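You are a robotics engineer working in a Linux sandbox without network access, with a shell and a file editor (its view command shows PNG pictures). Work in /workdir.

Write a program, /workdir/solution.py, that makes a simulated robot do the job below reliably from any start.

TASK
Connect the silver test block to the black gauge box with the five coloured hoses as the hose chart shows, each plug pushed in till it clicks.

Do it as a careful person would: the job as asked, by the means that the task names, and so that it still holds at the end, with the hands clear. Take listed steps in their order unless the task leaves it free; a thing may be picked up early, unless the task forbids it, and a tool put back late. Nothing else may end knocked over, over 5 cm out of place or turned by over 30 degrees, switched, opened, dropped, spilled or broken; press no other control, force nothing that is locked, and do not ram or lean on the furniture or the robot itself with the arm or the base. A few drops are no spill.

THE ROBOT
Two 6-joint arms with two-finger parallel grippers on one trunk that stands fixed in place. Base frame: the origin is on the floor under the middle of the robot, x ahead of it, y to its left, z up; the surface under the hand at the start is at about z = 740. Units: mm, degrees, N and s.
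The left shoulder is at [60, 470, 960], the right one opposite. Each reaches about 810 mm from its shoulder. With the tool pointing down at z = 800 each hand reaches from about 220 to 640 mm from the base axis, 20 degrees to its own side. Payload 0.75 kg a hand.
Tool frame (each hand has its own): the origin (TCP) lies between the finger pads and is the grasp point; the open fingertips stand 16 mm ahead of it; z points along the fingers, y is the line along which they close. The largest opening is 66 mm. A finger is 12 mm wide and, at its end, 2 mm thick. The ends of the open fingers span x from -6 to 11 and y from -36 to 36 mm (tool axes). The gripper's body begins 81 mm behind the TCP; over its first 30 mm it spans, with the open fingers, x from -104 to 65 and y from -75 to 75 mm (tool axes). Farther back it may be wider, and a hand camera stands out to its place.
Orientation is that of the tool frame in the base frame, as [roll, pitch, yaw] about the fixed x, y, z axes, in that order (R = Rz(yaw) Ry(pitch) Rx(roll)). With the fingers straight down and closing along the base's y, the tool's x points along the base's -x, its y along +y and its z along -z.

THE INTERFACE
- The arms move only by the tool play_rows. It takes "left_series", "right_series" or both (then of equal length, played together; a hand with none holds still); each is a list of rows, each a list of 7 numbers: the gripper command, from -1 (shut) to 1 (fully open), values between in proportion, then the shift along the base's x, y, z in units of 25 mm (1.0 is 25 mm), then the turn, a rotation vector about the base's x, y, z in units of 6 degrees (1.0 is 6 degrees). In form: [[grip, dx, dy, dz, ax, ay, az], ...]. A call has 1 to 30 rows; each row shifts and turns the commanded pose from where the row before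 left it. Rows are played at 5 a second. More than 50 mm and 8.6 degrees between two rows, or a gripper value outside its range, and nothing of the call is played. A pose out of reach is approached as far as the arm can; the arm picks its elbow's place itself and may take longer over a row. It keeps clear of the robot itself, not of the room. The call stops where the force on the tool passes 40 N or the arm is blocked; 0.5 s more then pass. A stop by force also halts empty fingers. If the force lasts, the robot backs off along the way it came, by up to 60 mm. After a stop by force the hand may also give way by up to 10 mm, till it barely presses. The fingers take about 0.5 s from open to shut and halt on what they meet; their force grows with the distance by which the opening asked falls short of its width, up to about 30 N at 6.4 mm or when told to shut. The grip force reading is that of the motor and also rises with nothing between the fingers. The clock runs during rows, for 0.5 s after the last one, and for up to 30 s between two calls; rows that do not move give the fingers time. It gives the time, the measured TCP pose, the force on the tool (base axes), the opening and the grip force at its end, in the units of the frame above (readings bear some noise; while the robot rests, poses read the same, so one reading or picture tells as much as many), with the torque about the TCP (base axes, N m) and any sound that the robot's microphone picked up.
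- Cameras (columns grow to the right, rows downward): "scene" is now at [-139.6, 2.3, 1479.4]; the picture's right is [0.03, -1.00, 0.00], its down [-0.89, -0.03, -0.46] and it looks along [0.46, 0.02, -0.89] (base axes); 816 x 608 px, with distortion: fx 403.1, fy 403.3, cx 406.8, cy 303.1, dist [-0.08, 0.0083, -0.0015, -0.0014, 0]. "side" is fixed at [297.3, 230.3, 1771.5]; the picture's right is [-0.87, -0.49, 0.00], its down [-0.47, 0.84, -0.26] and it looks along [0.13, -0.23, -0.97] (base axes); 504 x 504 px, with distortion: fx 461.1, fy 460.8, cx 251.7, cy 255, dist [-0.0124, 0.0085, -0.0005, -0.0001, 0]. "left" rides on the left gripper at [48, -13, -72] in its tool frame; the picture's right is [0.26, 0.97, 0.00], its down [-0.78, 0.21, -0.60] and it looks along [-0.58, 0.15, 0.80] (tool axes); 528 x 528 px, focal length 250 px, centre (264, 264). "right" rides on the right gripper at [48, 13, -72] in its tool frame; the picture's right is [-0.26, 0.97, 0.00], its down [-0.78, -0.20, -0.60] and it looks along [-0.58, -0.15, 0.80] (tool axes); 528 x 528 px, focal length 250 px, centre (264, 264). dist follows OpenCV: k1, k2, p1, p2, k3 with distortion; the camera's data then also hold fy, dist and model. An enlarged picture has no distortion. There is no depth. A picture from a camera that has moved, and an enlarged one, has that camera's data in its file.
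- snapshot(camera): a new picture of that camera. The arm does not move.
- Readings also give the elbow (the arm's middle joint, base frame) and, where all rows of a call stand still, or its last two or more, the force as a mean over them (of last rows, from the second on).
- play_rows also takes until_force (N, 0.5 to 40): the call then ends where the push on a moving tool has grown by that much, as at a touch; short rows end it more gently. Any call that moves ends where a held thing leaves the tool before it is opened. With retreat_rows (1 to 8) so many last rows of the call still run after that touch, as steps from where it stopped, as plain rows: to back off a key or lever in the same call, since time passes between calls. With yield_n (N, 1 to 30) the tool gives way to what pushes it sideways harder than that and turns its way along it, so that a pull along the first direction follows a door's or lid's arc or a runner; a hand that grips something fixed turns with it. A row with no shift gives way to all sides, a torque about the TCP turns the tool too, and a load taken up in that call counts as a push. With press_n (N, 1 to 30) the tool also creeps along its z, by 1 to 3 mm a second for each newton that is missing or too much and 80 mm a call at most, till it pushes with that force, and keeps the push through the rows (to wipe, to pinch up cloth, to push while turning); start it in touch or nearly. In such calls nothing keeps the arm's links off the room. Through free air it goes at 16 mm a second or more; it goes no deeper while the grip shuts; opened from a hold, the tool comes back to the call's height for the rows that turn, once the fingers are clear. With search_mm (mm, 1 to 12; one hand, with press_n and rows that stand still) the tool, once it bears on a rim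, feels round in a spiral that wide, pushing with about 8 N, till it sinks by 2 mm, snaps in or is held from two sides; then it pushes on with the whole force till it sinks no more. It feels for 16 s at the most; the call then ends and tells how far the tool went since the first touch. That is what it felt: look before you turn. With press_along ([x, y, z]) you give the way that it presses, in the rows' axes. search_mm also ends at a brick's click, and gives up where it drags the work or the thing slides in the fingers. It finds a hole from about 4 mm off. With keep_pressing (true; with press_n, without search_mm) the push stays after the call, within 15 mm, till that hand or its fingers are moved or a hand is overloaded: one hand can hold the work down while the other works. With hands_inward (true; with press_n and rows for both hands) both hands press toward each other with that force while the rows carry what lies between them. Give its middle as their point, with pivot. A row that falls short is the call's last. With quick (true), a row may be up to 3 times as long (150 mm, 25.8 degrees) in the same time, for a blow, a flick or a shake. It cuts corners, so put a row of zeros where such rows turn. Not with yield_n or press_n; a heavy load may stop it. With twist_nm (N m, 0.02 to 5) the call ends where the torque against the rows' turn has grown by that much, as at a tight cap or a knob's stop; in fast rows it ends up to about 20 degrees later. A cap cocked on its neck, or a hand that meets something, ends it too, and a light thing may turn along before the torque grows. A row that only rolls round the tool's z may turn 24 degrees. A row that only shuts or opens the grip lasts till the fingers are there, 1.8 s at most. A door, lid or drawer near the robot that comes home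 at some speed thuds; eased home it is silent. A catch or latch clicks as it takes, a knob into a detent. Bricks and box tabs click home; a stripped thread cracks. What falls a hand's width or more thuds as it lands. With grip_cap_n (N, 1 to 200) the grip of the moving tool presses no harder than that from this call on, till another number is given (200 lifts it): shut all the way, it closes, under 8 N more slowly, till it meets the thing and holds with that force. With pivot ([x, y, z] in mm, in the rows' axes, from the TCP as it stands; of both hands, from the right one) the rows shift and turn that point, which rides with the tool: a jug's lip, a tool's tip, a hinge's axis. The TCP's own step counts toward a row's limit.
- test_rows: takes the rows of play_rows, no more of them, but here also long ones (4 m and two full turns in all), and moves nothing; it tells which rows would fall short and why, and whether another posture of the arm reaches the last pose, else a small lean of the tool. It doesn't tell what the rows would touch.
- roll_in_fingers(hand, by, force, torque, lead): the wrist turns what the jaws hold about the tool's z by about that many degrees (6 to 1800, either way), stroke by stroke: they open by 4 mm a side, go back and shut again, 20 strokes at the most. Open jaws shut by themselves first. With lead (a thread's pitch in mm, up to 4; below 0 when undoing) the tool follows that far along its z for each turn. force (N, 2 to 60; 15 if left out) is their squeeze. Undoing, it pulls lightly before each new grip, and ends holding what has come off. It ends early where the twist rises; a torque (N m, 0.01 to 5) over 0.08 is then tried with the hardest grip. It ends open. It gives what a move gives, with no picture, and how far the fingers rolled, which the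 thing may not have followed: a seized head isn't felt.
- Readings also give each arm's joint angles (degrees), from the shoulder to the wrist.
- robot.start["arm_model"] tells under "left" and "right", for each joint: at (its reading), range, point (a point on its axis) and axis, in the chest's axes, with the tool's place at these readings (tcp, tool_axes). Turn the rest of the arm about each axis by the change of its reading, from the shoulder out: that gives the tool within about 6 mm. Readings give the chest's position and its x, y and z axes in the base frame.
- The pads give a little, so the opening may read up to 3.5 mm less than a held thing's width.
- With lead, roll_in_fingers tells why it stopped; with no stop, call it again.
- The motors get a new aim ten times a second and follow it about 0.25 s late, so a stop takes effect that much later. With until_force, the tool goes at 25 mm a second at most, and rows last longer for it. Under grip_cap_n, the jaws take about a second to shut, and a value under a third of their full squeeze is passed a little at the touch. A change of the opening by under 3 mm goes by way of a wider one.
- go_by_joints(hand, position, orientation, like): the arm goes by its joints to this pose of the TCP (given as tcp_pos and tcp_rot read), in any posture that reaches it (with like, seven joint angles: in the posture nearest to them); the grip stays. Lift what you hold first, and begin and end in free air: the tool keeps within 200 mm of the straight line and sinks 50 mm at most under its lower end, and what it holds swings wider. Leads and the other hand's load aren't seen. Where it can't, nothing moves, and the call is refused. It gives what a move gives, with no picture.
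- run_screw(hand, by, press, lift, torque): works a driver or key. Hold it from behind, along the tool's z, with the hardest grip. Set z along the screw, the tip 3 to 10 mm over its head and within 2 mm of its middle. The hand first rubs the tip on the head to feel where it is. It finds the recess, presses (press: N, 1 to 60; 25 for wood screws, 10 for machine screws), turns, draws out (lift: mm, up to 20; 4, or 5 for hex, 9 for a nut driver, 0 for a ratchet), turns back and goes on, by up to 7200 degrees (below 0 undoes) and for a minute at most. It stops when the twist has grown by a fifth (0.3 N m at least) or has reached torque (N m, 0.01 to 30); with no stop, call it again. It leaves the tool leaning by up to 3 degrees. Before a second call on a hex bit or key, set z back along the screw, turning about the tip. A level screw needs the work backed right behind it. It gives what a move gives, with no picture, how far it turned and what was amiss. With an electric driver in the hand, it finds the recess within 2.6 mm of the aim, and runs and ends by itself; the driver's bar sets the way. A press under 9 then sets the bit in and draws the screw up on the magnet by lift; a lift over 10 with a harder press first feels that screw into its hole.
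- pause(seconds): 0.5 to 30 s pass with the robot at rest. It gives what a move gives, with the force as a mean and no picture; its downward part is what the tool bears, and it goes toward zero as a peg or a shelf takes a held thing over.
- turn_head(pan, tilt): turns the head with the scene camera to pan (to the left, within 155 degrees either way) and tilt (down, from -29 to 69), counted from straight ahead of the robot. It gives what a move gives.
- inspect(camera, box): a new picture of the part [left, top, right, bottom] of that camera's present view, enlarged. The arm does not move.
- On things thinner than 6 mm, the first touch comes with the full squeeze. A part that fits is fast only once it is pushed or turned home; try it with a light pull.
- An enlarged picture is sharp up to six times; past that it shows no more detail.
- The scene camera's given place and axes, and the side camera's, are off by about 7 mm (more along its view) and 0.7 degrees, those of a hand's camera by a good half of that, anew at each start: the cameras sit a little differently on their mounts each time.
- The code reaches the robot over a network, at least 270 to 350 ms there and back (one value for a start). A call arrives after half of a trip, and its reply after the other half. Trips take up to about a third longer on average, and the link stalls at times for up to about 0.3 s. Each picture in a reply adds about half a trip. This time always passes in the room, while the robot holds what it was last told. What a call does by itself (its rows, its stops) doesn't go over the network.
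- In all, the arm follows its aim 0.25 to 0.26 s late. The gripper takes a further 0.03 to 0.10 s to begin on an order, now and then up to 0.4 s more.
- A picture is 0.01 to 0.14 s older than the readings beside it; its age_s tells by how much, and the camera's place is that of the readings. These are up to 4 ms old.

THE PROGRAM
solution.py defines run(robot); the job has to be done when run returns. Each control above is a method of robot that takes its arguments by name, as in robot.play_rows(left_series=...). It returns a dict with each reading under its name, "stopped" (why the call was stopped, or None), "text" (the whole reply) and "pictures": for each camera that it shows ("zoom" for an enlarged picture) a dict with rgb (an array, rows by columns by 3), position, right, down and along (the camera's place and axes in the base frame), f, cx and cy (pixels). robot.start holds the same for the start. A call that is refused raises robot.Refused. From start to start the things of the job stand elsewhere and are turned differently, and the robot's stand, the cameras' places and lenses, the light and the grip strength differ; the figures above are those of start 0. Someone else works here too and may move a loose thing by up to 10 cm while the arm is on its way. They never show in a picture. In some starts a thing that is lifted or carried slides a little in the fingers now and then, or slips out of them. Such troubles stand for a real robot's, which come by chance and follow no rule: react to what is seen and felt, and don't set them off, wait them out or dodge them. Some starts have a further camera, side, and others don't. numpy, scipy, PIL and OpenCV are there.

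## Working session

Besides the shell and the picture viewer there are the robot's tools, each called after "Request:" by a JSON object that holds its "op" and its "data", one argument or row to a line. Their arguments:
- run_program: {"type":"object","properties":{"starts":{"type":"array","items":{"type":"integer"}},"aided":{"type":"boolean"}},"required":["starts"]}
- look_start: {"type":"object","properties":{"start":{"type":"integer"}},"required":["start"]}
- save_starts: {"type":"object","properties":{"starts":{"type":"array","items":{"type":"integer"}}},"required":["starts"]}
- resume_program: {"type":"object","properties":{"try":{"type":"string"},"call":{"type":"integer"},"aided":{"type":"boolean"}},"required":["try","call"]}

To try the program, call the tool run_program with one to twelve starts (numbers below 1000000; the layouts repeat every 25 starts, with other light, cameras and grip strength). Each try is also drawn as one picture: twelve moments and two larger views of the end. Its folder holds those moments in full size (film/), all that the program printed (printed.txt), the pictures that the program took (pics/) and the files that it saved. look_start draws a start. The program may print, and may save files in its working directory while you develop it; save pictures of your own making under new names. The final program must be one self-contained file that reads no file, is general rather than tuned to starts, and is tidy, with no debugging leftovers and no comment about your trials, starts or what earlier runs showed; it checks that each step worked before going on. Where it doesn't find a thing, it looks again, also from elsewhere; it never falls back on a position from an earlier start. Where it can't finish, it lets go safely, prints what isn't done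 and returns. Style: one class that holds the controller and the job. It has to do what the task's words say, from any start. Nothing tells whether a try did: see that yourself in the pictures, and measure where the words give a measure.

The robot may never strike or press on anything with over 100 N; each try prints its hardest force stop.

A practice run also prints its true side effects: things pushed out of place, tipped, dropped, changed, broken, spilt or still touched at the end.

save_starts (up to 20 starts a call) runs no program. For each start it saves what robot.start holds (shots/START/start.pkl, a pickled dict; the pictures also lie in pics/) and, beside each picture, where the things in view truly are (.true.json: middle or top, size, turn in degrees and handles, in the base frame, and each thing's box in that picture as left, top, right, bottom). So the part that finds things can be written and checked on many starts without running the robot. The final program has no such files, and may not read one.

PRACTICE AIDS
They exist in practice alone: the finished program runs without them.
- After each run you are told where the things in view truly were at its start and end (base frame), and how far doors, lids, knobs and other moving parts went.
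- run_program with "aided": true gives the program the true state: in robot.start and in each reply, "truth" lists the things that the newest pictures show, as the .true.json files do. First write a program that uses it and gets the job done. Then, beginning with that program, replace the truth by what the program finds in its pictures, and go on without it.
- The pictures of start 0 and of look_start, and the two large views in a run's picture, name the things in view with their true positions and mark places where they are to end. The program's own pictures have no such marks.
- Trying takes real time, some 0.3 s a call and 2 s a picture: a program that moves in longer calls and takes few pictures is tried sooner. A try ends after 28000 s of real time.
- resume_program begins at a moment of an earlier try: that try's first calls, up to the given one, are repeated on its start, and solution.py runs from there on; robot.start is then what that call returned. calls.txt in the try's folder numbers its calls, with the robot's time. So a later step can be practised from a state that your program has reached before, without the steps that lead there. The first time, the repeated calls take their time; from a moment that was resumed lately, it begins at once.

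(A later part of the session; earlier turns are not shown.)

```bash
cd /workdir; cat src/c_vis.py
```

```text
# ---------------------------------------------------------------- pictures

def log_colours(rgb):
    """Red and blue against green, and the brightness, all as logarithms."""
    logs = np.log(np.maximum(cv2.GaussianBlur(rgb, (0, 0), 1.0) - np.float32([0, 2, 11]), 8))
    return np.dstack([logs[..., 0] - logs[..., 1], logs[..., 2] - logs[..., 1], logs[..., 1]])


def mat_colour(picture):
    """The colour of the green mat, which all other colours of that camera are measured from."""
    tones = log_colours(picture["rgb"].astype(np.float32))[::2, ::2].reshape(-1, 3)
    red, blue, light = tones.T
    tones = tones[(red + blue < -0.25) & (red < -0.02) & (blue < -0.1) & (light > 3.8)]
    mat = np.median(tones, 0)
    for _ in range(3):
        near = tones[np.linalg.norm(tones[:, :2] - mat[:2], axis=1) < 0.08]
        mat = np.r_[np.median(near[:, :2], 0), np.percentile(near[:, 2], 70)]
    return mat.astype(np.float32)


def make_view(picture, mat):
    rgb = picture["rgb"].astype(np.float32)
    axes = np.transpose([picture["right"], picture["down"], picture["along"]])
    return SimpleNamespace(
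        rgb=rgb, tones=log_colours(rgb) - mat, clear=np.ones(rgb.shape[:2], np.float32),
        pos=np.array(picture["position"], float), axes=Rotation.from_matrix(axes).as_matrix(),
        f=picture["f"], centre=np.array([picture["cx"], picture["cy"]]) - 0.5)


def likeness(tones, colour):
    red, blue, light = tones[..., 0], tones[..., 1], tones[..., 2]
    if colour == "red":
        return ramp(red, 0.45, 0.8) * ramp(blue, -0.35, -0.2)
    if colour == "yellow":
        return ramp(-blue, 0.33, 0.65) * ramp(red, 0.85, 0.65) * ramp(red, -0.2, 0)
    if colour == "green":
        return ramp(-0.8 * red - 0.6 * blue, 0.06, 0.26) * ramp(red, 0, -0.08)
    if colour == "blue":
        return ramp(0.83 * blue - 0.55 * red, 0.3, 0.52)
    if colour == "brass":
        return np.clip(-blue / 0.35, -1, 2.5)
    neutral = ramp(np.hypot(red - 0.15, blue - 0.15), 0.17, 0.1)
    return neutral * (ramp(light, 0.15, 0.45) if colour == "bright" else ramp(light, -0.45, 0.05))


def project(view, points):
    seen = (points - view.pos) @ view.axes
    return seen[..., :2] / np.maximum(seen[..., 2:], 1) * view.f + view.centre


def sample(image, pixels):
    pixels = pixels.astype(np.float32)
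    return cv2.remap(image, pixels[..., 0], pixels[..., 1], cv2.INTER_LINEAR)


def disc(radius):
    return cv2.getStructuringElement(cv2.MORPH_ELLIPSE, (2 * round(radius) + 1,) * 2)


def frame_round(view, points, square=False):
    """The box of a camera's plain view that holds these points."""
    pixels = project(view, np.array(points, float))
    size = np.array(view.rgb.shape[1::-1])
    span = np.minimum(np.full(2, max(*np.ptp(pixels, axis=0), 88)) if square else np.ptp(pixels, axis=0), size)
    low = np.clip((pixels.min(0) + pixels.max(0) - span) / 2, 0, size - span)
    return [int(v) for v in np.r_[low, low.astype(int) + span.astype(int)]]


def hide(view, corners):
    """Marks what the convex body with these corners covers."""
    hull = cv2.convexHull(np.round(project(view, corners)).astype(np.int32))
    cv2.fillConvexPoly(view.clear, hull, 0)


# ---------------------------------------------------------------- top views of the bench

def top_view(views, height, corner=MAP_CORNER, size=MAP_SIZE, axes=np.eye(3), origin=np.zeros(3)):
    """Colours on a level plane, indexed by x and y; axes and origin place the views' frame."""
    cells = lattice(np.arange(size[0]) + corner[0], np.arange(size[1]) + corner[1], [height])
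    cells = ((cells - origin) @ axes).reshape(*size, 3)
    tones = np.zeros((*size, 3), np.float32)
    for view in views:
        pixels = project(view, cells)
        seen = sample(view.clear, pixels) > 0.99
        tones[seen] = sample(view.tones, pixels)[seen]
    return tones


def read_map(image, cells):
    return ndimage.map_coordinates(image, np.moveaxis(cells, -1, 0), order=1)


def box_marks(hand):
    """Height, colour, place from the middle socket and weight of what marks out a box."""
    row = np.c_[np.zeros(5), SOCKET_PITCH[hand] * np.arange(-2, 3)]
    circle = heading(range(0, 360, 30))[:, :2, 0]

    def rings(middles, radius):
        return (middles[:, None] + radius * circle).reshape(-1, 2)

    marks = [(SOCKET_Z, "brass", rings(row, 7), 0.3), (SOCKET_Z, "brass", rings(row, 14), -0.3)]
    if hand == "right":
        dials = row + DIAL[:2]
        return marks + [(SOCKET_Z + DIAL[2], "bright", rings(dials, 18), 1),
                        (SOCKET_Z + DIAL[2], "bright", rings(dials, 28), -1)]
    return marks + [(BENCH + 66, "blue", lattice([55, 67], range(-72, 73, 6)), 1),
                    (BENCH + 66, "blue", lattice([49, 73], range(-72, 73, 6)), -0.6),
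                    (BENCH + 66, "blue", lattice([57, 65], [-86, -80, 80, 86]), -0.5),
                    (BENCH + 66, "blue", lattice([57, 65], [-72, -67, 67, 72]), 0.5),
                    (BENCH + 66, "white", lattice([25, 35, 45], range(-120, 121, 20)), 0.3)]


def find_box(views, hand):
    """The middle socket and the axes of the box that this hand serves, or None."""
    marks = box_marks(hand)
    planes = {height: top_view(views, height) for height, *_ in marks}
    layers = [(likeness(planes[height], colour), spots, weight / len(spots))
              for height, colour, spots, weight in marks]
    coarse = [cv2.GaussianBlur(image, (0, 0), 2)[::3, ::3] for image, *_ in layers]
    best = (-np.inf,)
    for yaw in range(-45, 46, 3):
        total = 0
        for image, (_, spots, weight) in zip(coarse, layers):
            kernel = np.zeros((121, 121), np.float32)
            np.add.at(kernel, tuple(np.round(spots @ heading(yaw)[:2, :2].T / 3 + 60).astype(int).T), weight)
            total = total + cv2.filter2D(image, -1, kernel, borderType=cv2.BORDER_CONSTANT)
        best = max(best, (total.max(), *3 * np.array(np.unravel_index(total.argmax(), total.shape)), yaw))
    pose = np.array(best[1:], float)
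    for step in (1.5, 1.0, 0.5, 0.25):
        poses = pose + step * lattice(*[range(-2, 3)] * 3) * [1, 1, 0.6]
        rots = heading(-poses[:, 2])[:, :2, :2]
        total = sum(weight * read_map(image, spots @ rots + poses[:, None, :2]).sum(1)
                    for image, spots, weight in layers)
        pose = poses[total.argmax()]
    note("box", hand, pose[:2] + MAP_CORNER, pose[2], best[0], total.max())  #dbg
    if total.max() < 0.6:
        return None
    return SimpleNamespace(pos=np.r_[pose[:2] + MAP_CORNER, SOCKET_Z], axes=heading(pose[2]))


def thin_parts(image, radius=7):
    return image - cv2.morphologyEx(image, cv2.MORPH_OPEN, disc(radius))


def find_plugs(image, corner):
    """Thick blobs of one colour with a hose behind them, the most plug-like first."""
    thin = thin_parts(image)
    image = (image + cv2.morphologyEx(image, cv2.MORPH_CLOSE, disc(6))) / 2
    blurred = cv2.GaussianBlur(image, (0, 0), 5) - cv2.GaussianBlur(image, (0, 0), 16)
    peaks = np.argwhere((blurred == ndimage.maximum_filter(blurred, 13)) & (blurred > 0.3))
    yaws = np.arange(-180, 180, 5)
    rots = heading(-yaws)[:, :2, :2]
    core, flanks = lattice(range(-11, 12, 4), [-6, -2, 2, 6]), lattice(range(-11, 12, 4), [-12.5, 12.5])
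    ends = lattice([-18, 18], [-6, -3, 3, 6])
    behind = lattice(range(-30, -61, -6), np.linspace(-1, 1, 15))
    behind[:, 1] *= 0.55 * (-behind[:, 0] - 22)
    plugs = []
    for peak in sorted(peaks, key=lambda cell: -blurred[tuple(cell)])[:25]:
        middles = peak + lattice(*[range(-4, 5, 2)] * 2)

        def seen(spots, where=image):
            return read_map(where, (spots @ rots)[None] + middles[:, None, None])

        hose = seen(behind, thin).reshape(len(middles), len(yaws), -1, 15).max(-1).mean(-1)
        shape = seen(core).mean(-1) - 0.7 * seen(flanks).mean(-1) - 0.5 * seen(ends).mean(-1)
        score = shape + 0.4 * hose
        i, j = np.unravel_index(score.argmax(), score.shape)
        if shape[i, j] > 0.3:
            plugs.append(SimpleNamespace(pos=np.r_[middles[i] + corner, LYING_Z], yaw=float(yaws[j]),
                                         score=score[i, j], hose=hose[i, j]))
    return sorted(plugs, key=lambda plug: -plug.score)


def cell_of(places):
    """Map indices of places on the bench."""
    cells = np.clip(np.round(np.asarray(places)[..., :2] - MAP_CORNER), 0, np.array(MAP_SIZE) - 1)
    return tuple(np.moveaxis(cells.astype(int), -1, 0))


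def hull_of(cells):
    """The convex part of the map that these cells span."""
    return cv2.fillConvexPoly(np.zeros(MAP_SIZE, np.uint8), cv2.convexHull(cells[:, ::-1].astype(np.int32)), 1) > 0


def trace_hose(likely, hidden):
    """The longest course along what is seen of a hose, passing by the shortest gaps where it may lie hidden."""
    seen, hidden = likely[::2, ::2] > 0.45, hidden[::2, ::2]
    gap = ndimage.distance_transform_edt(~seen)
    cost = np.where(seen, 2 - likely[::2, ::2], np.where(hidden, np.minimum(3 + gap ** 2 / 2, 25), 80))
    worth = np.where(seen, 1, np.where(hidden, -0.2, -2)).ravel()
    index = np.arange(cost.size).reshape(cost.shape)
    links = [(index[:-1], index[1:], 1), (index[:, :-1], index[:, 1:], 1),
             (index[:-1, :-1], index[1:, 1:], 1.41), (index[1:, :-1], index[:-1, 1:], 1.41)]
    source, target = (np.concatenate([link[k].ravel() for link in links]) for k in (0, 1))
    length = np.concatenate([np.full(link[0].size, link[2]) for link in links])
    graph = sparse.csr_matrix((length * (cost.flat[source] + cost.flat[target]), (source, target)),
                              shape=(cost.size, cost.size))
    pieces = ndimage.label(gap < 6)[0] * seen
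    if not seen.any():
        return np.zeros((0, 2))
    end = np.flatnonzero(pieces == 1 + np.bincount(pieces.ravel())[1:].argmax())[0]
    for _ in range(3):
        total, before = dijkstra(graph, directed=False, indices=end, return_predecessors=True, limit=9000)
        gain, reached = np.zeros(cost.size), np.flatnonzero(np.isfinite(total))
        for cell in reached[np.argsort(total[reached])[1:]]:
            gain[cell] = gain[before[cell]] + worth[cell]
        end = gain.argmax()
    chain = [end]
    while before[chain[-1]] >= 0:
        chain.append(before[chain[-1]])
    course = 2.0 * np.transpose(np.unravel_index(chain, cost.shape)) + MAP_CORNER
    return ndimage.uniform_filter1d(course, 5, axis=0, mode="nearest")


def map_bench(views, boxes):
    """Where each colour lies on the open bench, what else stands there, what hides it, and what is bare."""
    tones = top_view(views, LYING_Z)
    bare = (np.hypot(tones[..., 0], tones[..., 1]) < 0.09) & tones.any(2)
    pieces = ndimage.label(cv2.morphologyEx(bare.astype(np.uint8), cv2.MORPH_OPEN, disc(6)))[0]
    mat = np.argwhere(np.isin(pieces, 1 + np.flatnonzero(np.bincount(pieces.ravel())[1:] > 5000)))
    bench = ndimage.binary_erosion(hull_of(mat), disc(2))
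    places = lattice(*map(range, MAP_SIZE)).reshape(*MAP_SIZE, 2) + MAP_CORNER
    free, roomy = np.ones(MAP_SIZE, bool), np.ones(MAP_SIZE, bool)
    for hand, box in boxes.items():
        depth, width = np.moveaxis((places - box.pos[:2]) @ box.axes[:2, :2], -1, 0)
        beyond = abs(width) - BOX_SIZE[hand][1] / 2
        free &= (depth < 125) | (beyond > 150)
        roomy &= (depth < -45) | (beyond > 150)
        corners = box.pos + lattice([-3, BOX_SIZE[hand][0]], np.array([-0.5, 0.5]) * BOX_SIZE[hand][1], [-36, 32]) @ box.axes.T
        eye = views[0].pos
        shadow = eye + (corners - eye) * (LYING_Z - eye[2]) / (corners[:, 2:] - eye[2])
        free &= ~ndimage.binary_dilation(hull_of(np.transpose(cell_of(np.vstack([shadow, corners])))), disc(3))
        free &= (depth < 0) | (beyond > 0)
    maps = {colour: likeness(tones, "bright" if colour == "white" else colour) * (bench & free) for colour in COLOURS}
    plugs = {colour: find_plugs(maps[colour], MAP_CORNER) for colour in COLOURS}
    things = bench & free & ~bare
    for plug in (plug for colour in COLOURS for plug in plugs[colour] if plug.score > 0.9 and plug.hose > 0.7):
        things &= ~hull_of(np.transpose(cell_of(plug.pos + lattice([-18, 18], [-10, 10], [0]) @ heading(plug.yaw).T)))
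    things = cv2.morphologyEx(things.astype(np.uint8), cv2.MORPH_OPEN, disc(11)) > 0
    return SimpleNamespace(maps=maps, plugs=plugs, things=things, hidden=free & ~(bench & bare), safe=bench & ~things,
                           roomy=roomy, bare=ndimage.binary_closing(bare, disc(1)),
                           inland=ndimage.distance_transform_edt(bench))


# ---------------------------------------------------------------- fitting outlines in hand views
# An outline gives, for an eye in the thing's own axes, points on its visible edges, their
# tangents, and the way out of the thing (zero on edges that lie within its silhouette).

def plug_outline(eye):
    """The hexagon and the ferrule of a plug, x toward the pin."""
    along, rows = np.array([1.0, 0, 0]), []
    faces = heading(0, range(0, 360, 60))
    facing = [(face[:, 1] @ eye - 7.5) / np.linalg.norm(eye) for face in faces]
    for i, face in enumerate(faces):
        normal, across = face[:, 1], face[:, 2]
        shown = [facing[i] > 0.1, facing[(i + 1) % 6] > 0.1]
        if any(shown):
            outward = (normal + faces[(i + 1) % 6][:, 1]) * (not all(shown))
            rows += [(7.5 * normal + 4.33 * across + x * along, along, outward) for x in np.linspace(-11.5, 11.5, 15)]
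        ends = {1: along, -1: 0 * along} if shown[0] else {-1: normal} if -0.45 < facing[i] < 0 else {}
        for end, outward in ends.items():
            for w in np.linspace(-3.6, 3.6, 9):
                radius = np.hypot(7.5, w)
                rows.append((7.5 * normal + w * across + end * (HEXAGON - 0.55 * (radius - 7.5)) * along,
                             across - end * 0.55 * w / radius * along, outward))
    for x, radius, arc, count in ((-14.88, 5.95, 100, 25), (-15.88, 4.35, 70, 11), (-23.88, 4.4, 70, 13)):
        for face in heading(0, np.degrees(np.arctan2(eye[2], eye[1])) + np.linspace(-arc, arc, count)):
            rows.append((radius * face[:, 1] + x * along, face[:, 2], -face[:, 1] * (radius > 5)))
    return np.transpose(rows, (1, 0, 2))


def socket_outline(_eye):
    """The brass hexagon round a socket, x into the box."""
    faces = heading(0, range(0, 360, 60))
    return np.transpose([(radius * (0.866 * face[:, 1] + w * face[:, 2]), face[:, 2], out * face[:, 1])
                         for face in faces for radius, out, count in ((10.05, 1, 12), (5.0, -1, 6))
                         for w in np.linspace(-0.4, 0.4, count)], (1, 0, 2))


def finger_outline(eye):
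    """The ends of both fingers when fully open, tool axes."""
    rows = []
    near = np.sign(eye[1])
    for side, tip, skew, front, slope, back in ((near, 32.43, -0.08, -3.41, 0.08, 8.18),
                                                (-near, 33.48, -0.16, -1.19, 0.21, 8.32)):
        for start, way, outward, steps in (
                ([0, side * tip, FINGER_TIP], [1, side * skew, 0], [0, -side, 1], np.linspace(-3.5, 3.5, 8)),
                ([front, side * 33, FINGER_TIP], [-slope, 0, -1], [-1, -side, 0], np.linspace(3, 28, 14)),
                ([back, side * 35, FINGER_TIP], [0.21, side * 0.4, -1], [1, 0, 1], np.linspace(2, 22, 14))):
            rows += [(start + step * np.array(way), way, outward) for step in steps]
    return np.transpose(np.array(rows, float), (1, 0, 2))


def finger_points(opening, side):
    """Points all over one finger, tool axes."""
    return np.array([[x, side * y, FINGER_TIP - up] for up in range(0, 71, 7)
                     for x in np.linspace(-3.5 - 0.38 * up, 8.5 + 0.21 * up, 3)
                     for y in (opening / 2 + 0.2 + 0.09 * up, opening / 2 + 2.5 + 0.4 * up)])


def hand_points(opening):
    """Points of both fingers and of the gripper's body, tool axes."""
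    return np.vstack([finger_points(opening, 1), finger_points(opening, -1),
                      lattice([-20, 20], [-75, 75], [-81]), lattice([-104, 65], [-22, 22], [-81])])


def drawn(view, outline, pos, axes):
    """An outline's points, their pixels, their normals in the picture, and which are on the rim."""
    points, tangents, outward = outline(axes.T @ (view.pos - pos))
    pixels = project(view, points @ axes.T + pos)
    tangents = unit(project(view, (points + 0.1 * tangents) @ axes.T + pos) - pixels)
    normals = np.c_[-tangents[:, 1], tangents[:, 0]]
    side = np.sum((project(view, (points + 0.1 * outward) @ axes.T + pos) - pixels) * normals, 1)
    return points, pixels, normals * np.where(side < 0, -1, 1)[:, None], outward.any(1)


def find_edges(view, mask, pixels, normals, rim, span, trust):
    """The best edge within span pixels of each point, and how sure it is; trust if off the mask's."""
    offsets = np.arange(-span - 5, span + 6.0)
    lines = pixels[:, None] + offsets[:, None] * normals[:, None]
    sideways = (normals[:, ::-1] * [1, -1])[:, None]
    profile = np.mean([sample(view.rgb, lines + k * sideways) for k in (-3, -1.5, 0, 1.5, 3)], 0)
    inside = np.mean([sample(mask, lines + k * sideways) for k in (-2, 0, 2)], 0)
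    clear = ndimage.minimum_filter1d(sample(view.clear, lines), 9, axis=1)
    slope = np.linalg.norm(ndimage.gaussian_filter1d(profile, 1.0, axis=1, order=1, mode="nearest"), axis=2)
    within, beyond = ((np.roll(inside, 3 * k, 1) + np.roll(inside, 4 * k, 1)) / 2 for k in (1, -1))
    fitting = np.where(rim[:, None], np.clip(1.5 * (within - beyond), trust, 1), 1)
    peak = (slope >= np.roll(slope, 1, 1)) & (slope >= np.roll(slope, -1, 1)) & (abs(offsets) <= span)
    sure = slope / (slope + 1.5) * fitting * peak * clear
    i = np.arange(len(pixels))
    j = np.clip((sure * (1 - 0.5 * (offsets / (span + 6)) ** 2)).argmax(1), 1, len(offsets) - 2)
    a, b, c = slope[i, j - 1], slope[i, j], slope[i, j + 1]
    shift = offsets[j] + np.clip(0.5 * (a - c) / np.minimum(a - 2 * b + c, -1e-6), -0.5, 0.5)
    return pixels + shift[:, None] * normals, sure[i, j]


def places_round(view, pos, reach, depths):
    """A grid of places across the line of sight to pos."""
    steps = np.arange(-reach, reach + 0.1, 1.0)
    return pos + lattice(steps, steps, depths) @ (turn_onto(view.axes[:, 2], unit(pos - view.pos)) @ view.axes).T


def best_overlap(view, outline, mask, pos, axes, reach, depths=(-6, 0, 6)):
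    """The place within reach of pos where the outline's rim best encloses the mask."""
    points, _, normals, rim = drawn(view, outline, pos, axes)
    places = places_round(view, pos, reach, depths)
    pixels = project(view, places[:, None] + points[rim] @ axes.T)
    margin = normals[rim] * 1.1 * view.f / ((pos - view.pos) @ view.axes[:, 2])
    inner, outer = pixels - margin, pixels + margin
    step = np.clip(sample(mask, inner) - sample(mask, outer), -1, 1)
    return places[(step * sample(view.clear, inner) * sample(view.clear, outer)).sum(1).argmax()]


def edge_maps(view, blur):
    """For each of twelve directions, how near each pixel is to an edge that faces that way."""
    smooth = cv2.GaussianBlur(view.rgb, (0, 0), 1.3)
    by_row, by_column = np.gradient(smooth, axis=(0, 1))
    xx, xy, yy = ((a * b).sum(2) for a, b in ((by_column, by_column), (by_column, by_row), (by_row, by_row)))
    maps = []
    for angle in np.radians(range(0, 360, 30)):
        power = np.maximum(2 * ((xx - yy) * np.cos(angle) + 2 * xy * np.sin(angle)) - xx - yy, 0).astype(np.float32)
        maps.append(cv2.GaussianBlur(cv2.dilate(power / (power + 1.5), disc(blur)), (0, 0), blur) * view.clear)
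    return np.array(maps)


def fit(view, outline, mask, pos, axes, spread, reach=0, spans=(1.6, 1.0, 0.6, 0.35, 0.25), trust=0.0):
    """Fits an outline to the picture; spread is how far off (mm, degrees) pos and axes may be."""
    prior = 1 / np.r_[spread[:3], np.radians(spread[3:])] ** 2
    first_pos, first_axes = pos, axes
    if reach:
        pos = best_overlap(view, outline, mask, pos, axes, reach)
    scale = view.f / ((pos - view.pos) @ view.axes[:, 2])
    for span in np.maximum(np.round(scale * np.array(spans)), 3):
        points, pixels, normals, rim = drawn(view, outline, pos, axes)
        edges, sure = find_edges(view, mask, pixels, normals, rim, span, trust)

        def misses(change):
            moved = points @ (axes @ turn(change[3:])).T + pos + first_axes @ change[:3]
            return np.sum((project(view, moved) - edges) * normals, 1)

        for _ in range(5):
            miss = misses(np.zeros(6))
            jacobian = np.transpose([(misses(1e-4 * e) - miss) / 1e-4 for e in np.eye(6)])
            weight = 0.3 * sure / (max(0.5, span / 6) ** 2 + miss ** 2)
            strayed = np.r_[first_axes.T @ (pos - first_pos), turn_between(np.eye(3), first_axes.T @ axes)]
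            normal = jacobian.T @ (jacobian * weight[:, None]) + np.diag(prior)
            change = -np.linalg.solve(normal, jacobian.T @ (weight * miss) + prior * strayed)
            pos, axes = pos + first_axes @ change[:3], axes @ turn(change[3:])
    support = sure / (1 + (misses(np.zeros(6)) / 0.8) ** 2)
    shown = sample(view.clear, pixels[None]).mean()
    return SimpleNamespace(pos=pos, axes=axes, shown=shown, quality=support.mean() / max(shown, 0.3),
                           points=points, support=support, sd=np.sqrt(np.diag(np.linalg.inv(normal))),  #dbg
                           )


def fit_fingers(view):
    """Where the open fingers seem to be, in a view whose background is brighter than they are."""
    light = np.log(cv2.GaussianBlur(view.rgb.mean(2), (0, 0), 1) + 5)
    dark = np.percentile(light[len(light) // 2:], 20)
    mask = ramp(light, dark + 0.55, dark + 0.25)
    pos = best_overlap(view, finger_outline, mask, np.zeros(3), np.eye(3), 15, range(-20, 21, 2))
    return fit(view, finger_outline, mask, pos, np.eye(3), [6, 6, 6, 0.3, 0.3, 0.3])


def fit_plug(view, colour, pos, axes):
    return fit(view, plug_outline, likeness(view.tones, colour), pos, axes, [4, 4, 4, 10, 6, 6],
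               spans=(0.8, 0.5, 0.35, 0.25), trust=0.5)


def seek_plug(view, colour, pos, axes, reach, yaws, tilts, depth=8):
    """The best fit of a plug within reach and depth of pos, turned from axes by these angles and at any roll."""
    keep(view, colour, pos, axes, reach, yaws, tilts)  #dbg
    edges = edge_maps(view, 0.3 * view.f / np.linalg.norm(pos - view.pos))
    places = places_round(view, pos, reach, range(-depth, depth + 1, 4))
    tinted = sample(likeness(view.tones, colour),
                    project(view, places[:, None] + lattice([-9, -3, 3, 9], [-3, 3], [3]) @ axes.T)).mean(1)
    places = places[(tinted >= 0.5 * tinted.max()) | (np.linalg.norm(places - pos, axis=1) < 5)]
    seen = ((places - view.pos) @ view.axes).astype(np.float32)
    starts = []
    for turned in axes @ Rotation.from_euler("ZYX", lattice(yaws, tilts, range(0, 60, 12)), degrees=True).as_matrix():
        points, _, normals, _ = (part[::2] for part in drawn(view, plug_outline, pos, turned))
        direction = np.round(np.arctan2(normals[:, 1], normals[:, 0]) * 12 / np.pi).astype(int) % 12
        x, y, z = seen.T[:, :, None] + (points @ turned.T @ view.axes).T[:, None].astype(np.float32)
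        column, row = (np.clip(u * view.f / z + centre + 0.5, 0, size - 1).astype(int)
                       for u, centre, size in zip((x, y), view.centre, edges.shape[:0:-1]))
        scores = edges[direction, row, column].mean(1)
        starts.append((scores.max(), places[scores.argmax()], turned))
    starts.sort(key=lambda start: -start[0])
    return max((fit_plug(view, colour, *start[1:]) for start in starts[:6]), key=lambda found: found.quality)


def find_row(view, pitch, pos, axes):
    """Middle and direction of a row of five sockets that is known to within some cm and degrees; or None."""
    radius = 8 * view.f / np.linalg.norm(pos - view.pos)
    brass = cv2.morphologyEx(np.clip(likeness(view.tones, "brass"), -0.2, 0.8), cv2.MORPH_CLOSE, disc(0.8 * radius))
    blobs = cv2.GaussianBlur(brass, (0, 0), 0.6 * radius) - cv2.GaussianBlur(brass, (0, 0), 1.4 * radius)
    blobs = np.tanh(np.maximum(blobs, 0) / 0.3) * view.clear
    marks, weights = pitch * np.arange(-2, 2.1, 0.5), np.resize([1 / 5, -1 / 4], 9)
    best = np.zeros(5)
    for step, reach in ((4.0, 11), (1.5, 4), (0.5, 4)):
        places = best[:3] + step * lattice(*[range(-reach, reach + 1)] * 3)
        choices = []
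        for angles in best[3:] + 0.6 * step * lattice(*[range(-4, 5)] * 2):
            row = np.outer(marks, axes @ heading(*angles)[:, 1])
            scores = sample(blobs, project(view, pos + places[:, None] + row)) @ weights
            scores -= 0.02 * (np.sum(places ** 2, 1) / 30 ** 2 + np.sum(angles ** 2) / 6 ** 2)
            choices.append((scores.max(), *places[scores.argmax()], *angles))
        score, best = max(choices)[0], np.array(max(choices)[1:])
    note("row", score, best)  #dbg
    return (pos + best[:3], axes @ heading(*best[3:])[:, 1]) if score > 0.3 else None


def find_dial(view, pos, axes):
    """The middle of a dial's face that is known to within two cm; or None."""
    light = cv2.GaussianBlur(view.tones[..., 2], (0, 0), 1.5)
    circle = heading(range(0, 360, 10))[..., 0] @ axes.T
    for step, reach in ((2.0, 10), (0.7, 4)):
        places = pos + step * lattice(*[range(-reach, reach + 1)] * 2, range(-7, 8)) @ axes.T
        inner, outer = (project(view, places[:, None] + radius * circle) for radius in (22.5 - step / 2, 25 + step / 2))
        contrast = np.clip(sample(light, inner) - sample(light, outer), -0.6, 0.6)
        scores = (contrast * sample(view.clear, inner) * sample(view.clear, outer)).mean(1)
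        pos = places[scores.argmax()]
    note("dial", pos, scores.max())  #dbg
    return pos if scores.max() > 0.35 else None
```

```bash
cd /workdir; sed -n 1,540p src/d_job.py
```

```text
# ---------------------------------------------------------------- the job

class HoseJob:
    """Moves the arms, looks, and connects one hose after the other."""

    def __init__(self, robot):
        self.robot = robot
        start = robot.start
        chest = np.array(start["chest position"])
        self.arms = {hand: make_arm(start["arm_model"][hand], chest) for hand in HANDS}
        self.pose, self.joints, self.clicks = {}, {}, 0
        self.read(start)
        self.aim = dict(self.joints)            # where the motors are pulling each joint
        self.opening = dict.fromkeys(HANDS, FULL_OPENING)
        self.mat, self.camera = {}, {}
        for hand in HANDS:
            pos, axes = self.pose[hand]
            camera = self.camera[hand] = make_view(start["pictures"][hand], 0)
            camera.pos, camera.axes = axes.T @ (camera.pos - pos), axes.T @ camera.axes
            camera.listed_pos = camera.pos
        self.skew = {hand: np.eye(3) for hand in HANDS}         # true tool axes within the read ones
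        self.offset = {hand: np.zeros(3) for hand in HANDS}     # a hand's places less the survey's
        self.boxes, self.held, self.latched = {}, {}, set()
        self.setbacks = Counter()
        self.misses, self.fumbles = Counter(), Counter()        # failed grasps of each plug, and of its hose

    # ------------------------------------------------------------ moving

    def read(self, reply):
        self.reply = reply
        self.listen(reply)
        for hand, arm in self.arms.items():
            self.pose[hand] = (np.array(reply[f"{hand}_tcp_pos"]),
                               Rotation.from_euler("xyz", reply[f"{hand}_tcp_rot"], degrees=True).as_matrix())
            self.joints[hand] = inverse(arm, *self.pose[hand], np.radians(reply[f"{hand}_joint angles"])[arm.used])

    def listen(self, reply):
        self.clicks += any(word in str(reply.get("heard")) for word in ("snap", "click"))

    def row(self, hand, before, after):
        return [float(v) for v in (2 * self.opening[hand] / FULL_OPENING - 1, *(after[0] - before[0]) / 25,
                                   *np.degrees(turn_between(before[1], after[1])) / 6)]

    def play(self, paths, rest=1):
        """Leads each hand's aim through its poses; False if the arms were stopped or fell short."""
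        paths = {hand: path + path[-1:] * rest for hand, path in paths.items()}
        rows = {hand: [self.row(hand, *pair) for pair in zip(path, path[1:])] for hand, path in paths.items()}
        for first in range(0, max(map(len, rows.values())), 30):
            self.read(self.robot.play_rows(**{f"{hand}_series": rows[hand][first:first + 30] for hand in rows}))
            if self.reply["stopped"]:
                note("STOPPED", self.reply["stopped"])  #dbg
                self.aim.update({hand: self.joints[hand] for hand in paths})
            if "out of reach" in self.reply["text"]: note("SHORT", [k + str(v) for k, v in self.reply.items() if "out of reach" in k])  #dbg
            if self.reply["stopped"] or "out of reach" in self.reply["text"]:
                return False
        return True

    def aimed(self, hand, aim=None):
        return forward(self.arms[hand], self.aim[hand] if aim is None else aim)[:2]

    def settle_aim(self, hand, aim, ways):
        """After a free move, a joint that has turned trails its aim by its friction band."""
        joints = self.joints[hand]
        self.aim[hand] = joints + np.where(ways != 0, PLAY * ways, np.clip(aim - joints, -PLAY, PLAY))

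    def line(self, hand, joints, goal, count):
        """Joint angles along a straight move that starts and ends gently."""
        arm = self.arms[hand]
        pos, axes, _ = forward(arm, joints)
        short = turn_between(axes, goal[1])
        for swing in (short, short - 2 * np.pi * unit(short)):
            path = [joints]
            for part in np.linspace(0, 1, count + 1)[1:]:
                part = (part + part * part * (3 - 2 * part)) / 2
                place = pos + part * (goal[0] - pos)
                path.append(inverse(arm, place, leaned(arm, place, turn(part * swing) @ axes), path[-1]))
            if abs(path[-1][5]) < arm.range[5, 1] + np.radians(15):
                break
        return list(np.clip(path[1:], *(arm.range + np.radians([1.5, -1.5])).T))

    def move(self, *stages, step=30.0):
        """Moves the hands through free air; each stage gives a pose for every hand that moves."""
        tracks = {hand: [self.joints[hand]] for hand in stages[0]}
        for stage in stages:
            count = 1
            for hand, (pos, axes) in stage.items():
                now = self.aimed(hand, tracks[hand][-1])
                swing = np.degrees(np.linalg.norm(turn_between(now[1], axes)))
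                count = max(count, np.linalg.norm(pos - now[0]) / step, swing / (5.5 if swing < 110 else 3.0))
            for hand, goal in stage.items():
                tracks[hand] += self.line(hand, tracks[hand][-1], goal, int(np.ceil(count)))
        aims, ways = {}, {}
        for hand, track in tracks.items():
            lead = np.clip(self.aim[hand] - track[0], -PLAY, PLAY)
            aims[hand], ways[hand] = [self.aim[hand]], np.zeros(6)
            for i, (before, after) in enumerate(zip(track, track[1:])):
                turning = abs(after - before) * len(track) > np.radians(0.15)
                ways[hand] = np.where(turning, np.sign(after - before), ways[hand])
                wanted = np.where(ways[hand] != 0, PLAY * ways[hand], lead)
                if i == 0:
                    lead = wanted
                    aims[hand].append(before + lead)
                lead = lead + np.clip(wanted - lead, -0.5 * PLAY, 0.5 * PLAY) if i < len(track) - 2 else wanted
                aims[hand].append(after + lead)
        arrived = self.play(self.thinned({hand: [self.aimed(hand, aim) for aim in aims[hand]] for hand in aims}))
        if self.reply["stopped"]:
            return False
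        for hand in aims:
            self.settle_aim(hand, aims[hand][-1], ways[hand])
            note("  move", hand, stages[-1][hand][0], "err", self.pose[hand][0] - stages[-1][hand][0], np.degrees(turn_between(stages[-1][hand][1], self.pose[hand][1])))  #dbg
        return arrived or (len(stages) > 1 and self.move(*stages[1:], step=step))

    @staticmethod
    def thinned(paths):
        """The same paths, with more poses where a step is too long for one row."""
        result = {hand: path[:1] for hand, path in paths.items()}
        for i in range(1, len(next(iter(paths.values())))):
            steps = {hand: (path[i][0] - path[i - 1][0], turn_between(path[i - 1][1], path[i][1]))
                     for hand, path in paths.items()}
            count = int(max(max(np.linalg.norm(shift) / 48, np.degrees(np.linalg.norm(swing)) / 8.3)
                            for shift, swing in steps.values())) + 1
            for hand, (shift, swing) in steps.items():
                pos, axes = paths[hand][i - 1]
                result[hand] += [(pos + shift * k / count, turn(swing * k / count) @ axes) for k in range(1, count + 1)]
        return result

    def joint_step(self, hand, shift):
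        """The joints' part in a short shift; rather than raise the shoulder, the tool tilts."""
        jacobian = forward(self.arms[hand], self.joints[hand])[2] * np.c_[[1, 1, 1, 40, 40, 40]]
        change = np.linalg.lstsq(jacobian, np.r_[shift, 0, 0, 0], rcond=1e-3)[0]
        if change[1] < 0:
            change = np.linalg.lstsq(jacobian * [1, 0, 1, 1, 1, 1], np.r_[shift, 0, 0, 0], rcond=1e-3)[0]
        return change

    def step_aim(self, hand, change):
        """The aims that turn the joints by change against their friction, and the ways they turn."""
        joints = self.joints[hand]
        ways = np.sign(change) * (abs(change) > np.radians(0.03))
        return np.where(ways != 0, joints + change + PLAY * ways, self.aim[hand]), ways

    def glide(self, hand, goal):
        """A short, exact shift through free air."""
        shift = goal - self.pose[hand][0]
        aim, ways = self.step_aim(hand, self.joint_step(hand, shift))
        if self.pull_joints({hand: aim}, int(np.linalg.norm(shift) / 3) + 1):
            self.settle_aim(hand, aim, ways)
        note("  glide", hand, shift @ self.boxes[hand].axes, "err", (self.pose[hand][0] - goal) @ self.boxes[hand].axes, ways.astype(int))  #dbg

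    def pull_joints(self, aims, rows=1):
        """Sets the motors' aims outright, as is needed to push with a known force."""
        paths = {hand: [self.aimed(hand, step) for step in np.linspace(self.aim[hand], aim, rows + 1)]
                 for hand, aim in aims.items()}
        arrived = self.play(self.thinned(paths))
        if arrived:
            self.aim.update(aims)
        return arrived

    def relax(self, hands):
        self.pull_joints({hand: self.joints[hand] for hand in hands})

    def touch(self, hand, way, most):
        """Moves the fingertips by short steps till they meet something; False if they do not."""
        for _ in range(int(most / 2.5)):
            start = self.pose[hand][0]
            self.glide(hand, start + 2.5 * way)
            if (self.pose[hand][0] - start) @ way < 1.2:
                return True
        return False

    def load(self, hand, force):
        """How far each motor's aim has to lead its joint for the tool to push with this force."""
        return forward(self.arms[hand], self.joints[hand])[2][:3].T @ force / 1000 / STIFFNESS

    def swing(self, hand, arc, angle):
        """Leads the hand to this angle on an arc, or till its wrist is nearly straight; False if far short."""
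        arm, tangent = self.arms[hand], np.cross(arc.axis, arc.radius)
        mm, ahead = np.degrees(1 / np.linalg.norm(tangent)), None
        for _ in range(20):
            now = self.pose[hand][0] - arc.pivot
            done = np.degrees(np.arctan2(now @ tangent, now @ arc.radius))
            arc.force += 0 if ahead is None else 0.3 * (ahead - done) / mm
            note("swing", hand, done, arc.force, now - turn(arc.axis * np.radians(done)) @ arc.radius, self.reply[hand + "_ft_force"], self.reply[hand + "_finger_gap"])  #dbg
            straight = done > 0.65 * angle > 0 and self.joints[hand][4] < np.radians(18)
            if straight or (angle - done if angle else done) < 3 * mm or abs(arc.force) > 22:
                break
            ahead = done + np.clip(angle - done, -6 * mm, 8 * mm)
            # The tool tips no farther than the thing has, or it would lever the loaded finger off it.
            rot, tipping = (turn(arc.axis * np.radians(part)) for part in (ahead, min(done, ahead)))
            goal = arc.pivot + rot @ arc.radius
            joints = inverse(arm, goal, leaned(arm, goal, tipping @ arc.upright), self.joints[hand])
            lead = self.load(hand, arc.force * rot @ unit(tangent) - 3 * UP) + PLAY * np.sign(joints - self.joints[hand])
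            if not self.pull_joints({hand: joints + lead}, 2) and self.reply["stopped"]:
                break
        return done > 0.65 * angle and self.reply[f"{hand}_finger_gap"] > 3

    def grip(self, hands, opening):
        self.opening.update(dict.fromkeys(hands, opening))
        self.play({hand: [self.pose[hand]] for hand in hands}, rest=4)

    def in_reach(self, hand, pos, axes):
        """Whether the hand can go there, also with its aim leading it by some mm."""
        reply = self.robot.test_rows(**{f"{hand}_series": [self.row(hand, self.pose[hand], (pos - [3, 0, 8], axes))]})
        return "every row is in reach" in reply["text"]

    def park(self, hands=HANDS):
        """Takes the hands up and out of the scene camera's view."""
        self.move({hand: (np.r_[self.pose[hand][0][:2], max(self.pose[hand][0][2], BENCH + 150)], self.pose[hand][1])
                   for hand in hands},
                  {hand: (np.array([300, 470 * SIDE[hand], 980]), tool_axes(45 * SIDE[hand])) for hand in hands},
                  step=38)

    # ------------------------------------------------------------ looking

    def picture(self, camera, box=None):
        reply = self.robot.inspect(camera=camera, box=box) if box else self.robot.snapshot(camera=camera)
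        self.listen(reply)
        return reply["pictures"]["zoom" if box else camera]

    def look(self, hand, points=None):
        """A view of the hand's camera in tool axes, enlarged to these points."""
        camera = self.camera[hand]
        view = make_view(self.picture(hand, None if points is None else frame_round(camera, points, True)),
                         self.mat[hand])
        axes = view.axes @ camera.axes.T
        self.pose[hand] = (view.pos - axes @ camera.listed_pos, axes)
        self.joints[hand] = inverse(self.arms[hand], *self.pose[hand], self.joints[hand])
        view.pos, view.axes = camera.pos, camera.axes
        return view

    def hide_fingers(self, view, hand):
        for side in (1, -1):
            hide(view, finger_points(self.reply[f"{hand}_finger_gap"], side))
        return view

    def calibrate(self):
        """Finds where each hand camera truly sits, from the dark fingers in the brightest of several pictures."""
        for x, y, yaw in ((350, 250, -45), (300, 400, 30), (280, 160, 0)):
            self.move({hand: (np.array([x, y * SIDE[hand], 900]), tool_axes(yaw * SIDE[hand], 25)) for hand in HANDS},
                      step=38)
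            qualities = []
            for hand in HANDS:
                picture, camera = self.picture(hand), self.camera[hand]
                self.mat.setdefault(hand, mat_colour(picture))
                camera.rgb, camera.pos = np.maximum(camera.rgb, picture["rgb"]), camera.listed_pos
                found = fit_fingers(camera)
                note("mount", hand, found.pos, found.quality, self.mat[hand]); shot(camera, found)  #dbg
                camera.pos = camera.listed_pos - found.pos
                qualities.append(found.quality)
            if min(qualities) > 0.7:
                break

    def survey(self):
        """Finds the boxes and maps the bench with the scene camera; False if a box is not found."""
        for pan, tilt in ((0, 52), (8, 47), (-8, 57)):
            if "scene" not in self.camera:
                self.read(self.robot.turn_head(pan=pan, tilt=tilt))
                self.camera["scene"] = make_view(self.picture("scene"), 0)
            pictures = [self.picture("scene", frame_round(self.camera["scene"],
                                                          lattice([190, 700], ys, [BENCH, BENCH + 70])))
                        for ys in ([480, -20], [20, -500])]
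            self.mat.setdefault("scene", mat_colour(pictures[1]))
            views = [make_view(picture, self.mat["scene"]) for picture in pictures]
            boxes = {hand: find_box(views, hand) for hand in HANDS}
            if all(boxes.values()):
                self.boxes, self.views, self.bench = boxes, views, map_bench(views, boxes)
< truncated lines 266-303 >
...              hands.remove(hand)

    def socket(self, hand, colour):
        """The socket that the chart gives to this hose, as surveyed."""
        box = self.boxes[hand]
        return box.pos + box.axes[:, 1] * SOCKET_PITCH[hand] * (2 - CHART[colour][HANDS.index(hand)])

    def in_socket(self, tones, colour, hand):
        body = lattice(range(-22, -5, 3), range(-6, 7, 2), [0]) @ self.boxes[hand].axes.T + self.socket(hand, colour)
        seen = likeness(tones[cell_of(body)], colour).mean()
        if seen < 0.6: note("GONE", colour, hand, seen)  #dbg
        return seen > 0.42

    def open_ends(self, colour):
        return [hand for hand in HANDS if (colour, hand) not in self.latched]

    def under_box(self, colour, course):
        """If the course ends under the gauge box: how far behind its face the hose passes each end of it."""
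        box, half, depths = self.boxes["right"], BOX_SIZE["right"][1] / 2, {}
        for hand in HANDS:
            beside = lattice(range(-60, 90), SIDE[hand] * (half + np.arange(5, 31, 5)), [0])
            seen = self.bench.maps[colour][cell_of(box.pos + beside @ box.axes.T)] > 0.5
            if seen.sum() > 8:
                depths[hand] = np.median(beside[seen, 0])
        tips = (course[[0, -1]] - box.pos[:2]) @ box.axes[:2, :2]
        at_box = np.any((tips[:, 0] > -25) & (abs(tips[:, 1]) < half + 25))
        return depths if at_box and max(depths.values(), default=-60) > -12 else {}

    def course_of(self, colour):
        return trace_hose(thin_parts(self.bench.maps[colour]), self.bench.hidden)

    def lying_on(self, colour, places, least):
        """The other colours that cover this hose at some of these places, each with those places."""
        maps, cells = self.bench.maps, cell_of(places)
        covered = {other: places[(maps[other][cells] > 0.5) & (maps[colour][cells] < 0.4)] for other in COLOURS}
        return {other: part for other, part in covered.items() if len(part) >= least}

    def find_hose(self, colour):
        """Its course from left to right, its loose plugs by hand, and what lies on each part; or None."""
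        ends, course = self.open_ends(colour), self.course_of(colour)
        if len(course) < 25:
            return None
        tips = course[[0, -1]]
        leftness = tips[:, 1] if len(ends) == 2 else (SIDE[ends[0]] * distance(tips, self.socket(OTHER[ends[0]], colour)))
        course = course if leftness[0] > leftness[1] else course[::-1]
        best = {}
        for plug in self.bench.plugs[colour]:
            away = distance(course[[0, -1]], plug.pos)
            hand, rank = HANDS[away.argmin()], plug.score - 0.25 * (away.min() > 45)
            if hand in ends and rank > best.get(hand, (0.9,))[0]:
                best[hand] = rank, plug
        plugs = {hand: plug for hand, (_, plug) in best.items()}
        for plug in plugs.values():
            around = lattice(range(-10, 9, 2), range(-14, 15, 2)) @ heading(plug.yaw)[:2, :2].T + plug.pos[:2]
            plug.near = self.lying_on(colour, around, 6)
        hose = SimpleNamespace(course=course, plugs=plugs, under=self.lying_on(colour, course[20:-20], 2), pinned={})
        # Lifting this hose also lifts the loose ones that lie on a connected one that lies on it.
        lifted = set(hose.under).union(*(self.lying_on(loop, self.course_of(loop)[40:-40], 1)
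                                         for loop in hose.under if not self.open_ends(loop)))
        hose.load = {other for other in lifted if other != colour and self.open_ends(other)}
        inland = self.bench.inland[cell_of(course)]
        hose.hanging = [hand for hand, tip in zip(HANDS, (inland[:5], inland[-5:]))
                        if hand in ends and hand not in plugs and tip.min() < 6]
        hose.slipping = bool(hose.hanging) or np.sum(inland[20:-20] < 2) > 10
        if len(ends) == 2 and length_of(course) < HOSE_LENGTH - 40 and self.setbacks[colour] < 2:
            hose.pinned = self.under_box(colour, course)
        note("hose", colour, round(length_of(course)), list(hose.under), hose.pinned or "", "LOAD%s" % hose.load if hose.load - set(hose.under) else "", "BRINK%s" % hose.hanging if hose.slipping else "", [(h, p.pos[:2], p.yaw, round(p.score, 2), list(p.near)) for h, p in plugs.items()])  #dbg
        return hose

    def find_hoses(self):
        """The hoses that are not connected yet; for those that are not all in view, it looks again from above."""
        hoses = {colour: self.find_hose(colour) for colour in COLOURS if self.open_ends(colour)}
        unclear = [colour for colour, hose in hoses.items()
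                   if not hose or hose.slipping or len(hose.plugs) < len(self.open_ends(colour))]
        if unclear:
            self.look_behind_stand()
            hoses.update({colour: self.find_hose(colour) or hoses[colour] for colour in unclear})
        return {colour: hose for colour, hose in hoses.items() if hose}

    # ------------------------------------------------------------ picking up

    def posture(self, hand, colour):
        """Pitch and roll of the tool at a socket: as upright as reach allows, with the wrist well bent."""
        inward = self.boxes[hand].axes[:, 0]
        plug = self.socket(hand, colour) + self.offset[hand] - 15 * inward

        def cost(lean):
            fingers = tool_axes(yaw_of(inward), *lean)[:, 2]
            reach = plug - (WRIST + 10) * fingers - self.arms[hand].points[1]
            span = np.linalg.norm(reach)
            forearm = turn(unit(np.cross(UP, reach)) * np.arccos(min(span / ARM, 1))) @ unit(reach)
            bend = np.degrees(np.arccos(forearm @ fingers))
            return (((lean[0] - PITCH) / 6) ** 2 + (lean[1] / 18) ** 2 + (max(0, span - 530) / 12) ** 2
                    + (max(0, 30 - bend) / 3) ** 2)

        return min(lattice(np.arange(PITCH, 33, 2), range(-42, 43, 2)), key=cost)

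    def collides(self, points, latched):
        """Whether any of these surveyed places is in a box, in one of these plugs or in some other thing."""
        height = points[:, 2] - BENCH
        margin = 2 + 0.1 * height
        for hand, box in self.boxes.items():
            depth, width, _ = ((points - box.pos) @ box.axes).T
            if np.any((depth > -margin) & (depth < BOX_SIZE[hand][0] + margin)
                      & (abs(width) < BOX_SIZE[hand][1] / 2 + margin) & (height < 70)):
                return True
        return np.any(self.bench.things[cell_of(points)] & (height < 35)) or any(
            np.all(abs((points - self.socket(hand, colour)) @ self.boxes[hand].axes) < [42, 11, 12], 1).any()
            for colour, hand in latched)

    def grasps(self, hand, place, direction, pitch, latched):
        """Shift, axes and opening of the clear grasps of a surveyed plug or hose, the most upright first."""
        pitch = pitch + np.clip(np.degrees(np.arcsin(direction[2])), -10, 10)
        for twist, lean in lattice([0, -10, 10], [0, 8, 14, 20, 26, 32, -8, -14, -19, -24, -30]):
            axes = tool_axes(yaw_of(direction) + twist, pitch, lean * np.sign(direction[1]))
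            if wrist_span(self.arms[hand], place + self.offset[hand] - axes @ IN_HAND, axes) > LONGEST_SPAN - 5:
                continue
            for opening in (GRASP_OPENING, NARROW_OPENING)[int(abs(lean) > 15):]:
                points = place + (hand_points(opening) - IN_HAND) @ axes.T
                lift = UP * max(0, BENCH - points[:, 2].min())
                if not self.collides(points + lift, latched):
                    yield lift - axes @ IN_HAND, axes, opening
                    break

    def grasp_pose(self, hand, place, seen, direction, pitch):
        """The first clear grasp in reach of what the survey has at place and the hand has seen; or None."""
        for shift, axes, opening in self.grasps(hand, place, direction, pitch, self.latched):
            if self.in_reach(hand, seen + shift, axes):
                note("  grasp", hand, axes[:, 2], opening)  #dbg
                return SimpleNamespace(pos=seen + shift, axes=axes, opening=opening)
        return None

    def grip_pitch(self, hand, colour, plug):
        """The pitch to grip a surveyed plug at: that for its socket, or less for want of reach or room; or None."""
        way = heading(plug.yaw)[:, 0]
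        return next((pitch for pitch in (self.posture(hand, colour)[0], 18, 2, -14)
                     if self.grasp_pose(hand, plug.pos, plug.pos + self.offset[hand], way, pitch)), None)

    def hover(self, places):
        """Takes hands, with their fingers apart, above surveyed places given with a yaw and a pitch."""
        self.opening.update(dict.fromkeys(places, GRASP_OPENING))
        above = {hand: (np.maximum(pos + self.offset[hand] - 15 * heading(yaw)[:, 0], [260, -np.inf, LYING_Z + 75]),
                        tool_axes(yaw, pitch)) for hand, (pos, yaw, pitch) in places.items()}
        return self.move({hand: (pos + 60 * UP, axes) for hand, (pos, axes) in above.items()}, above)

    def look_down(self, hand, place, reach):
        """A view of the bench round a place, and the corner and colours of its top view."""
        pos, axes = self.pose[hand]
        view = self.look(hand, (place + lattice([-reach, reach], [-reach, reach], [0]) - pos) @ axes)
        pos, axes = self.pose[hand]
        corner = np.round(place[:2]) - 120
        return view, corner, top_view([self.hide_fingers(view, hand)], place[2], corner, (240, 240), axes, pos)

    def spot_plug(self, hand, colour, plug):
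        """Measures a surveyed plug from the hand above it, and where the fingers can get down beside it."""
        guess, way = plug.pos + self.offset[hand], heading(plug.yaw)[:, 0]
        view, corner, tones = self.look_down(hand, guess, 55)
        blobs = [blob for blob in find_plugs(likeness(tones, colour), corner) if distance(blob.pos, guess) < 55]
        note("spot", hand, [(p.pos[:2] - guess[:2], p.yaw, round(p.score, 2), round(p.hose, 2)) for p in blobs])  #dbg
        for blob in blobs[:2]:
            yaws = [blob.yaw, blob.yaw + 180] + [plug.yaw] * int(abs(heading(blob.yaw)[:, 0] @ way) < 0.98)
            place = np.r_[blob.pos[:2], guess[2]]
            plug.seen = max((self.measure_plug(hand, colour, view, place, yaw, 28) for yaw in yaws),
                            key=lambda found: found.quality + 0.03 * found.axes[:, 0] @ way)
            if plug.seen.quality > 0.45:
                others = np.max([thin_parts(likeness(tones, other), 12) for other in COLOURS if other != colour], 0)
                rot = heading(yaw_of(plug.seen.axes[:, 0]))[:2, :2].T
                beside = lattice(range(-12, 9, 2), np.r_[-19:-7, 8:20])
                crowding = {ahead: (read_map(others, (beside + [ahead, 0]) @ rot + blob.pos[:2] - corner) > 0.5)
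                            @ (20 - abs(beside[:, 1])) + ahead for ahead in (0, 12, 24)}
                plug.crowded = crowding[0] > 40
                plug.entry = min((ahead for ahead in crowding if not ahead or plug.crowded
                                  and self.plug_grasp(hand, plug, ahead)), key=crowding.get)
                if plug.crowded: note("CROWDED", hand, plug.entry, crowding)  #dbg
                return True
        return False

    def measure_plug(self, hand, colour, view, guess, yaw, depth=8):
        """Fits a lying plug whose place is known to within some mm, and to within depth along the view."""
        pos, axes = self.pose[hand]
        found = seek_plug(view, colour, (guess - pos) @ axes, axes.T @ heading(yaw), 8, range(-10, 11, 5),
                          [-6, 0, 6], depth)
        note("lying", hand, pos + axes @ found.pos, pos + axes @ found.pos - guess, "yaw", yaw_of(axes @ found.axes[:, 0]), "rel", found.pos, self.pitch_in_hand(found), "q", found.quality); shot(view, found)  #dbg
        return SimpleNamespace(pos=pos + axes @ found.pos, axes=axes @ found.axes, quality=found.quality)

    def plug_grasp(self, hand, plug, ahead=0.0):
        way = plug.seen.axes[:, 0]
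        return self.grasp_pose(hand, plug.pos + ahead * way, plug.seen.pos + ahead * way, way, plug.pitch)

    def look_again(self, hand, colour, plug):
        """Measures a lying plug anew, and returns how far it is from where it was seen last."""
        last = plug.seen
        view = self.look_down(hand, last.pos, 26)[0]
        plug.seen = self.measure_plug(hand, colour, view, last.pos, yaw_of(last.axes[:, 0]))
        return plug.seen.pos - last.pos

    def approach(self, colour, plugs):
        """Brings the fingers just above the plugs, and gets other hoses out of their way; returns who failed."""
        goals = {hand: self.plug_grasp(hand, plug, plug.entry) for hand, plug in plugs.items()}
        if not all(goals.values()):
            return [hand for hand in plugs if not goals[hand]]
        self.move({hand: (goal.pos - 22 * goal.axes[:, 2], goal.axes) for hand, goal in goals.items()}, step=12)
        for hand, goal in goals.items():
            correction = self.look_again(hand, colour, plugs[hand])
            if plugs[hand].seen.quality < 0.42:
                return [hand]
            if plugs[hand].crowded:
                # The fingers go down close to the plug and then spread, or they would trap the other hose.
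                self.opening[hand] = WEDGE_OPENING
                for height in (15, 7, 0):
                    self.glide(hand, goal.pos + correction - height * goal.axes[:, 2])
                self.grip([hand], goal.opening + 10)
        return []

    def close_in(self, colour, plugs):
        """Brings the open fingers round the plugs' hexagons; returns the hands that failed."""
        hands, off = list(plugs), {}
        lead = {hand: np.zeros(3) for hand in hands}        # against another hose that holds a finger back
        for allowance in (0, 3, 5):
            goals = {hand: self.plug_grasp(hand, plugs[hand]) for hand in hands}
            if not all(goals.values()):
                return [hand for hand in hands if not goals[hand]]
            for hand, goal in goals.items():
                goal.pos += CROWDED_RISE * plugs[hand].crowded * UP
                self.opening[hand] = goal.opening
            self.move({hand: (goal.pos + lead[hand], goal.axes) for hand, goal in goals.items()}, step=6)
            for hand, goal in goals.items():
                correction = self.look_again(hand, colour, plugs[hand])
                pos, axes = self.pose[hand]
                blocked = pos[2] - goal.pos[2]
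                if plugs[hand].seen.quality < 0.42 or blocked > 8:
                    return [hand]
                lead[hand] += plugs[hand].crowded * np.clip(goal.pos - pos, -8, 8) * [1, 1, 0]
                off[hand] = abs((goal.pos + correction + UP * np.clip(blocked, 0, allowance) - pos) @ axes)
            hands = [hand for hand in hands if np.any(off[hand] > [3, 3, 2.5])]
            if not hands:
                break
        return [hand for hand in hands if np.any(off[hand] > [8, 6, 5])]
```

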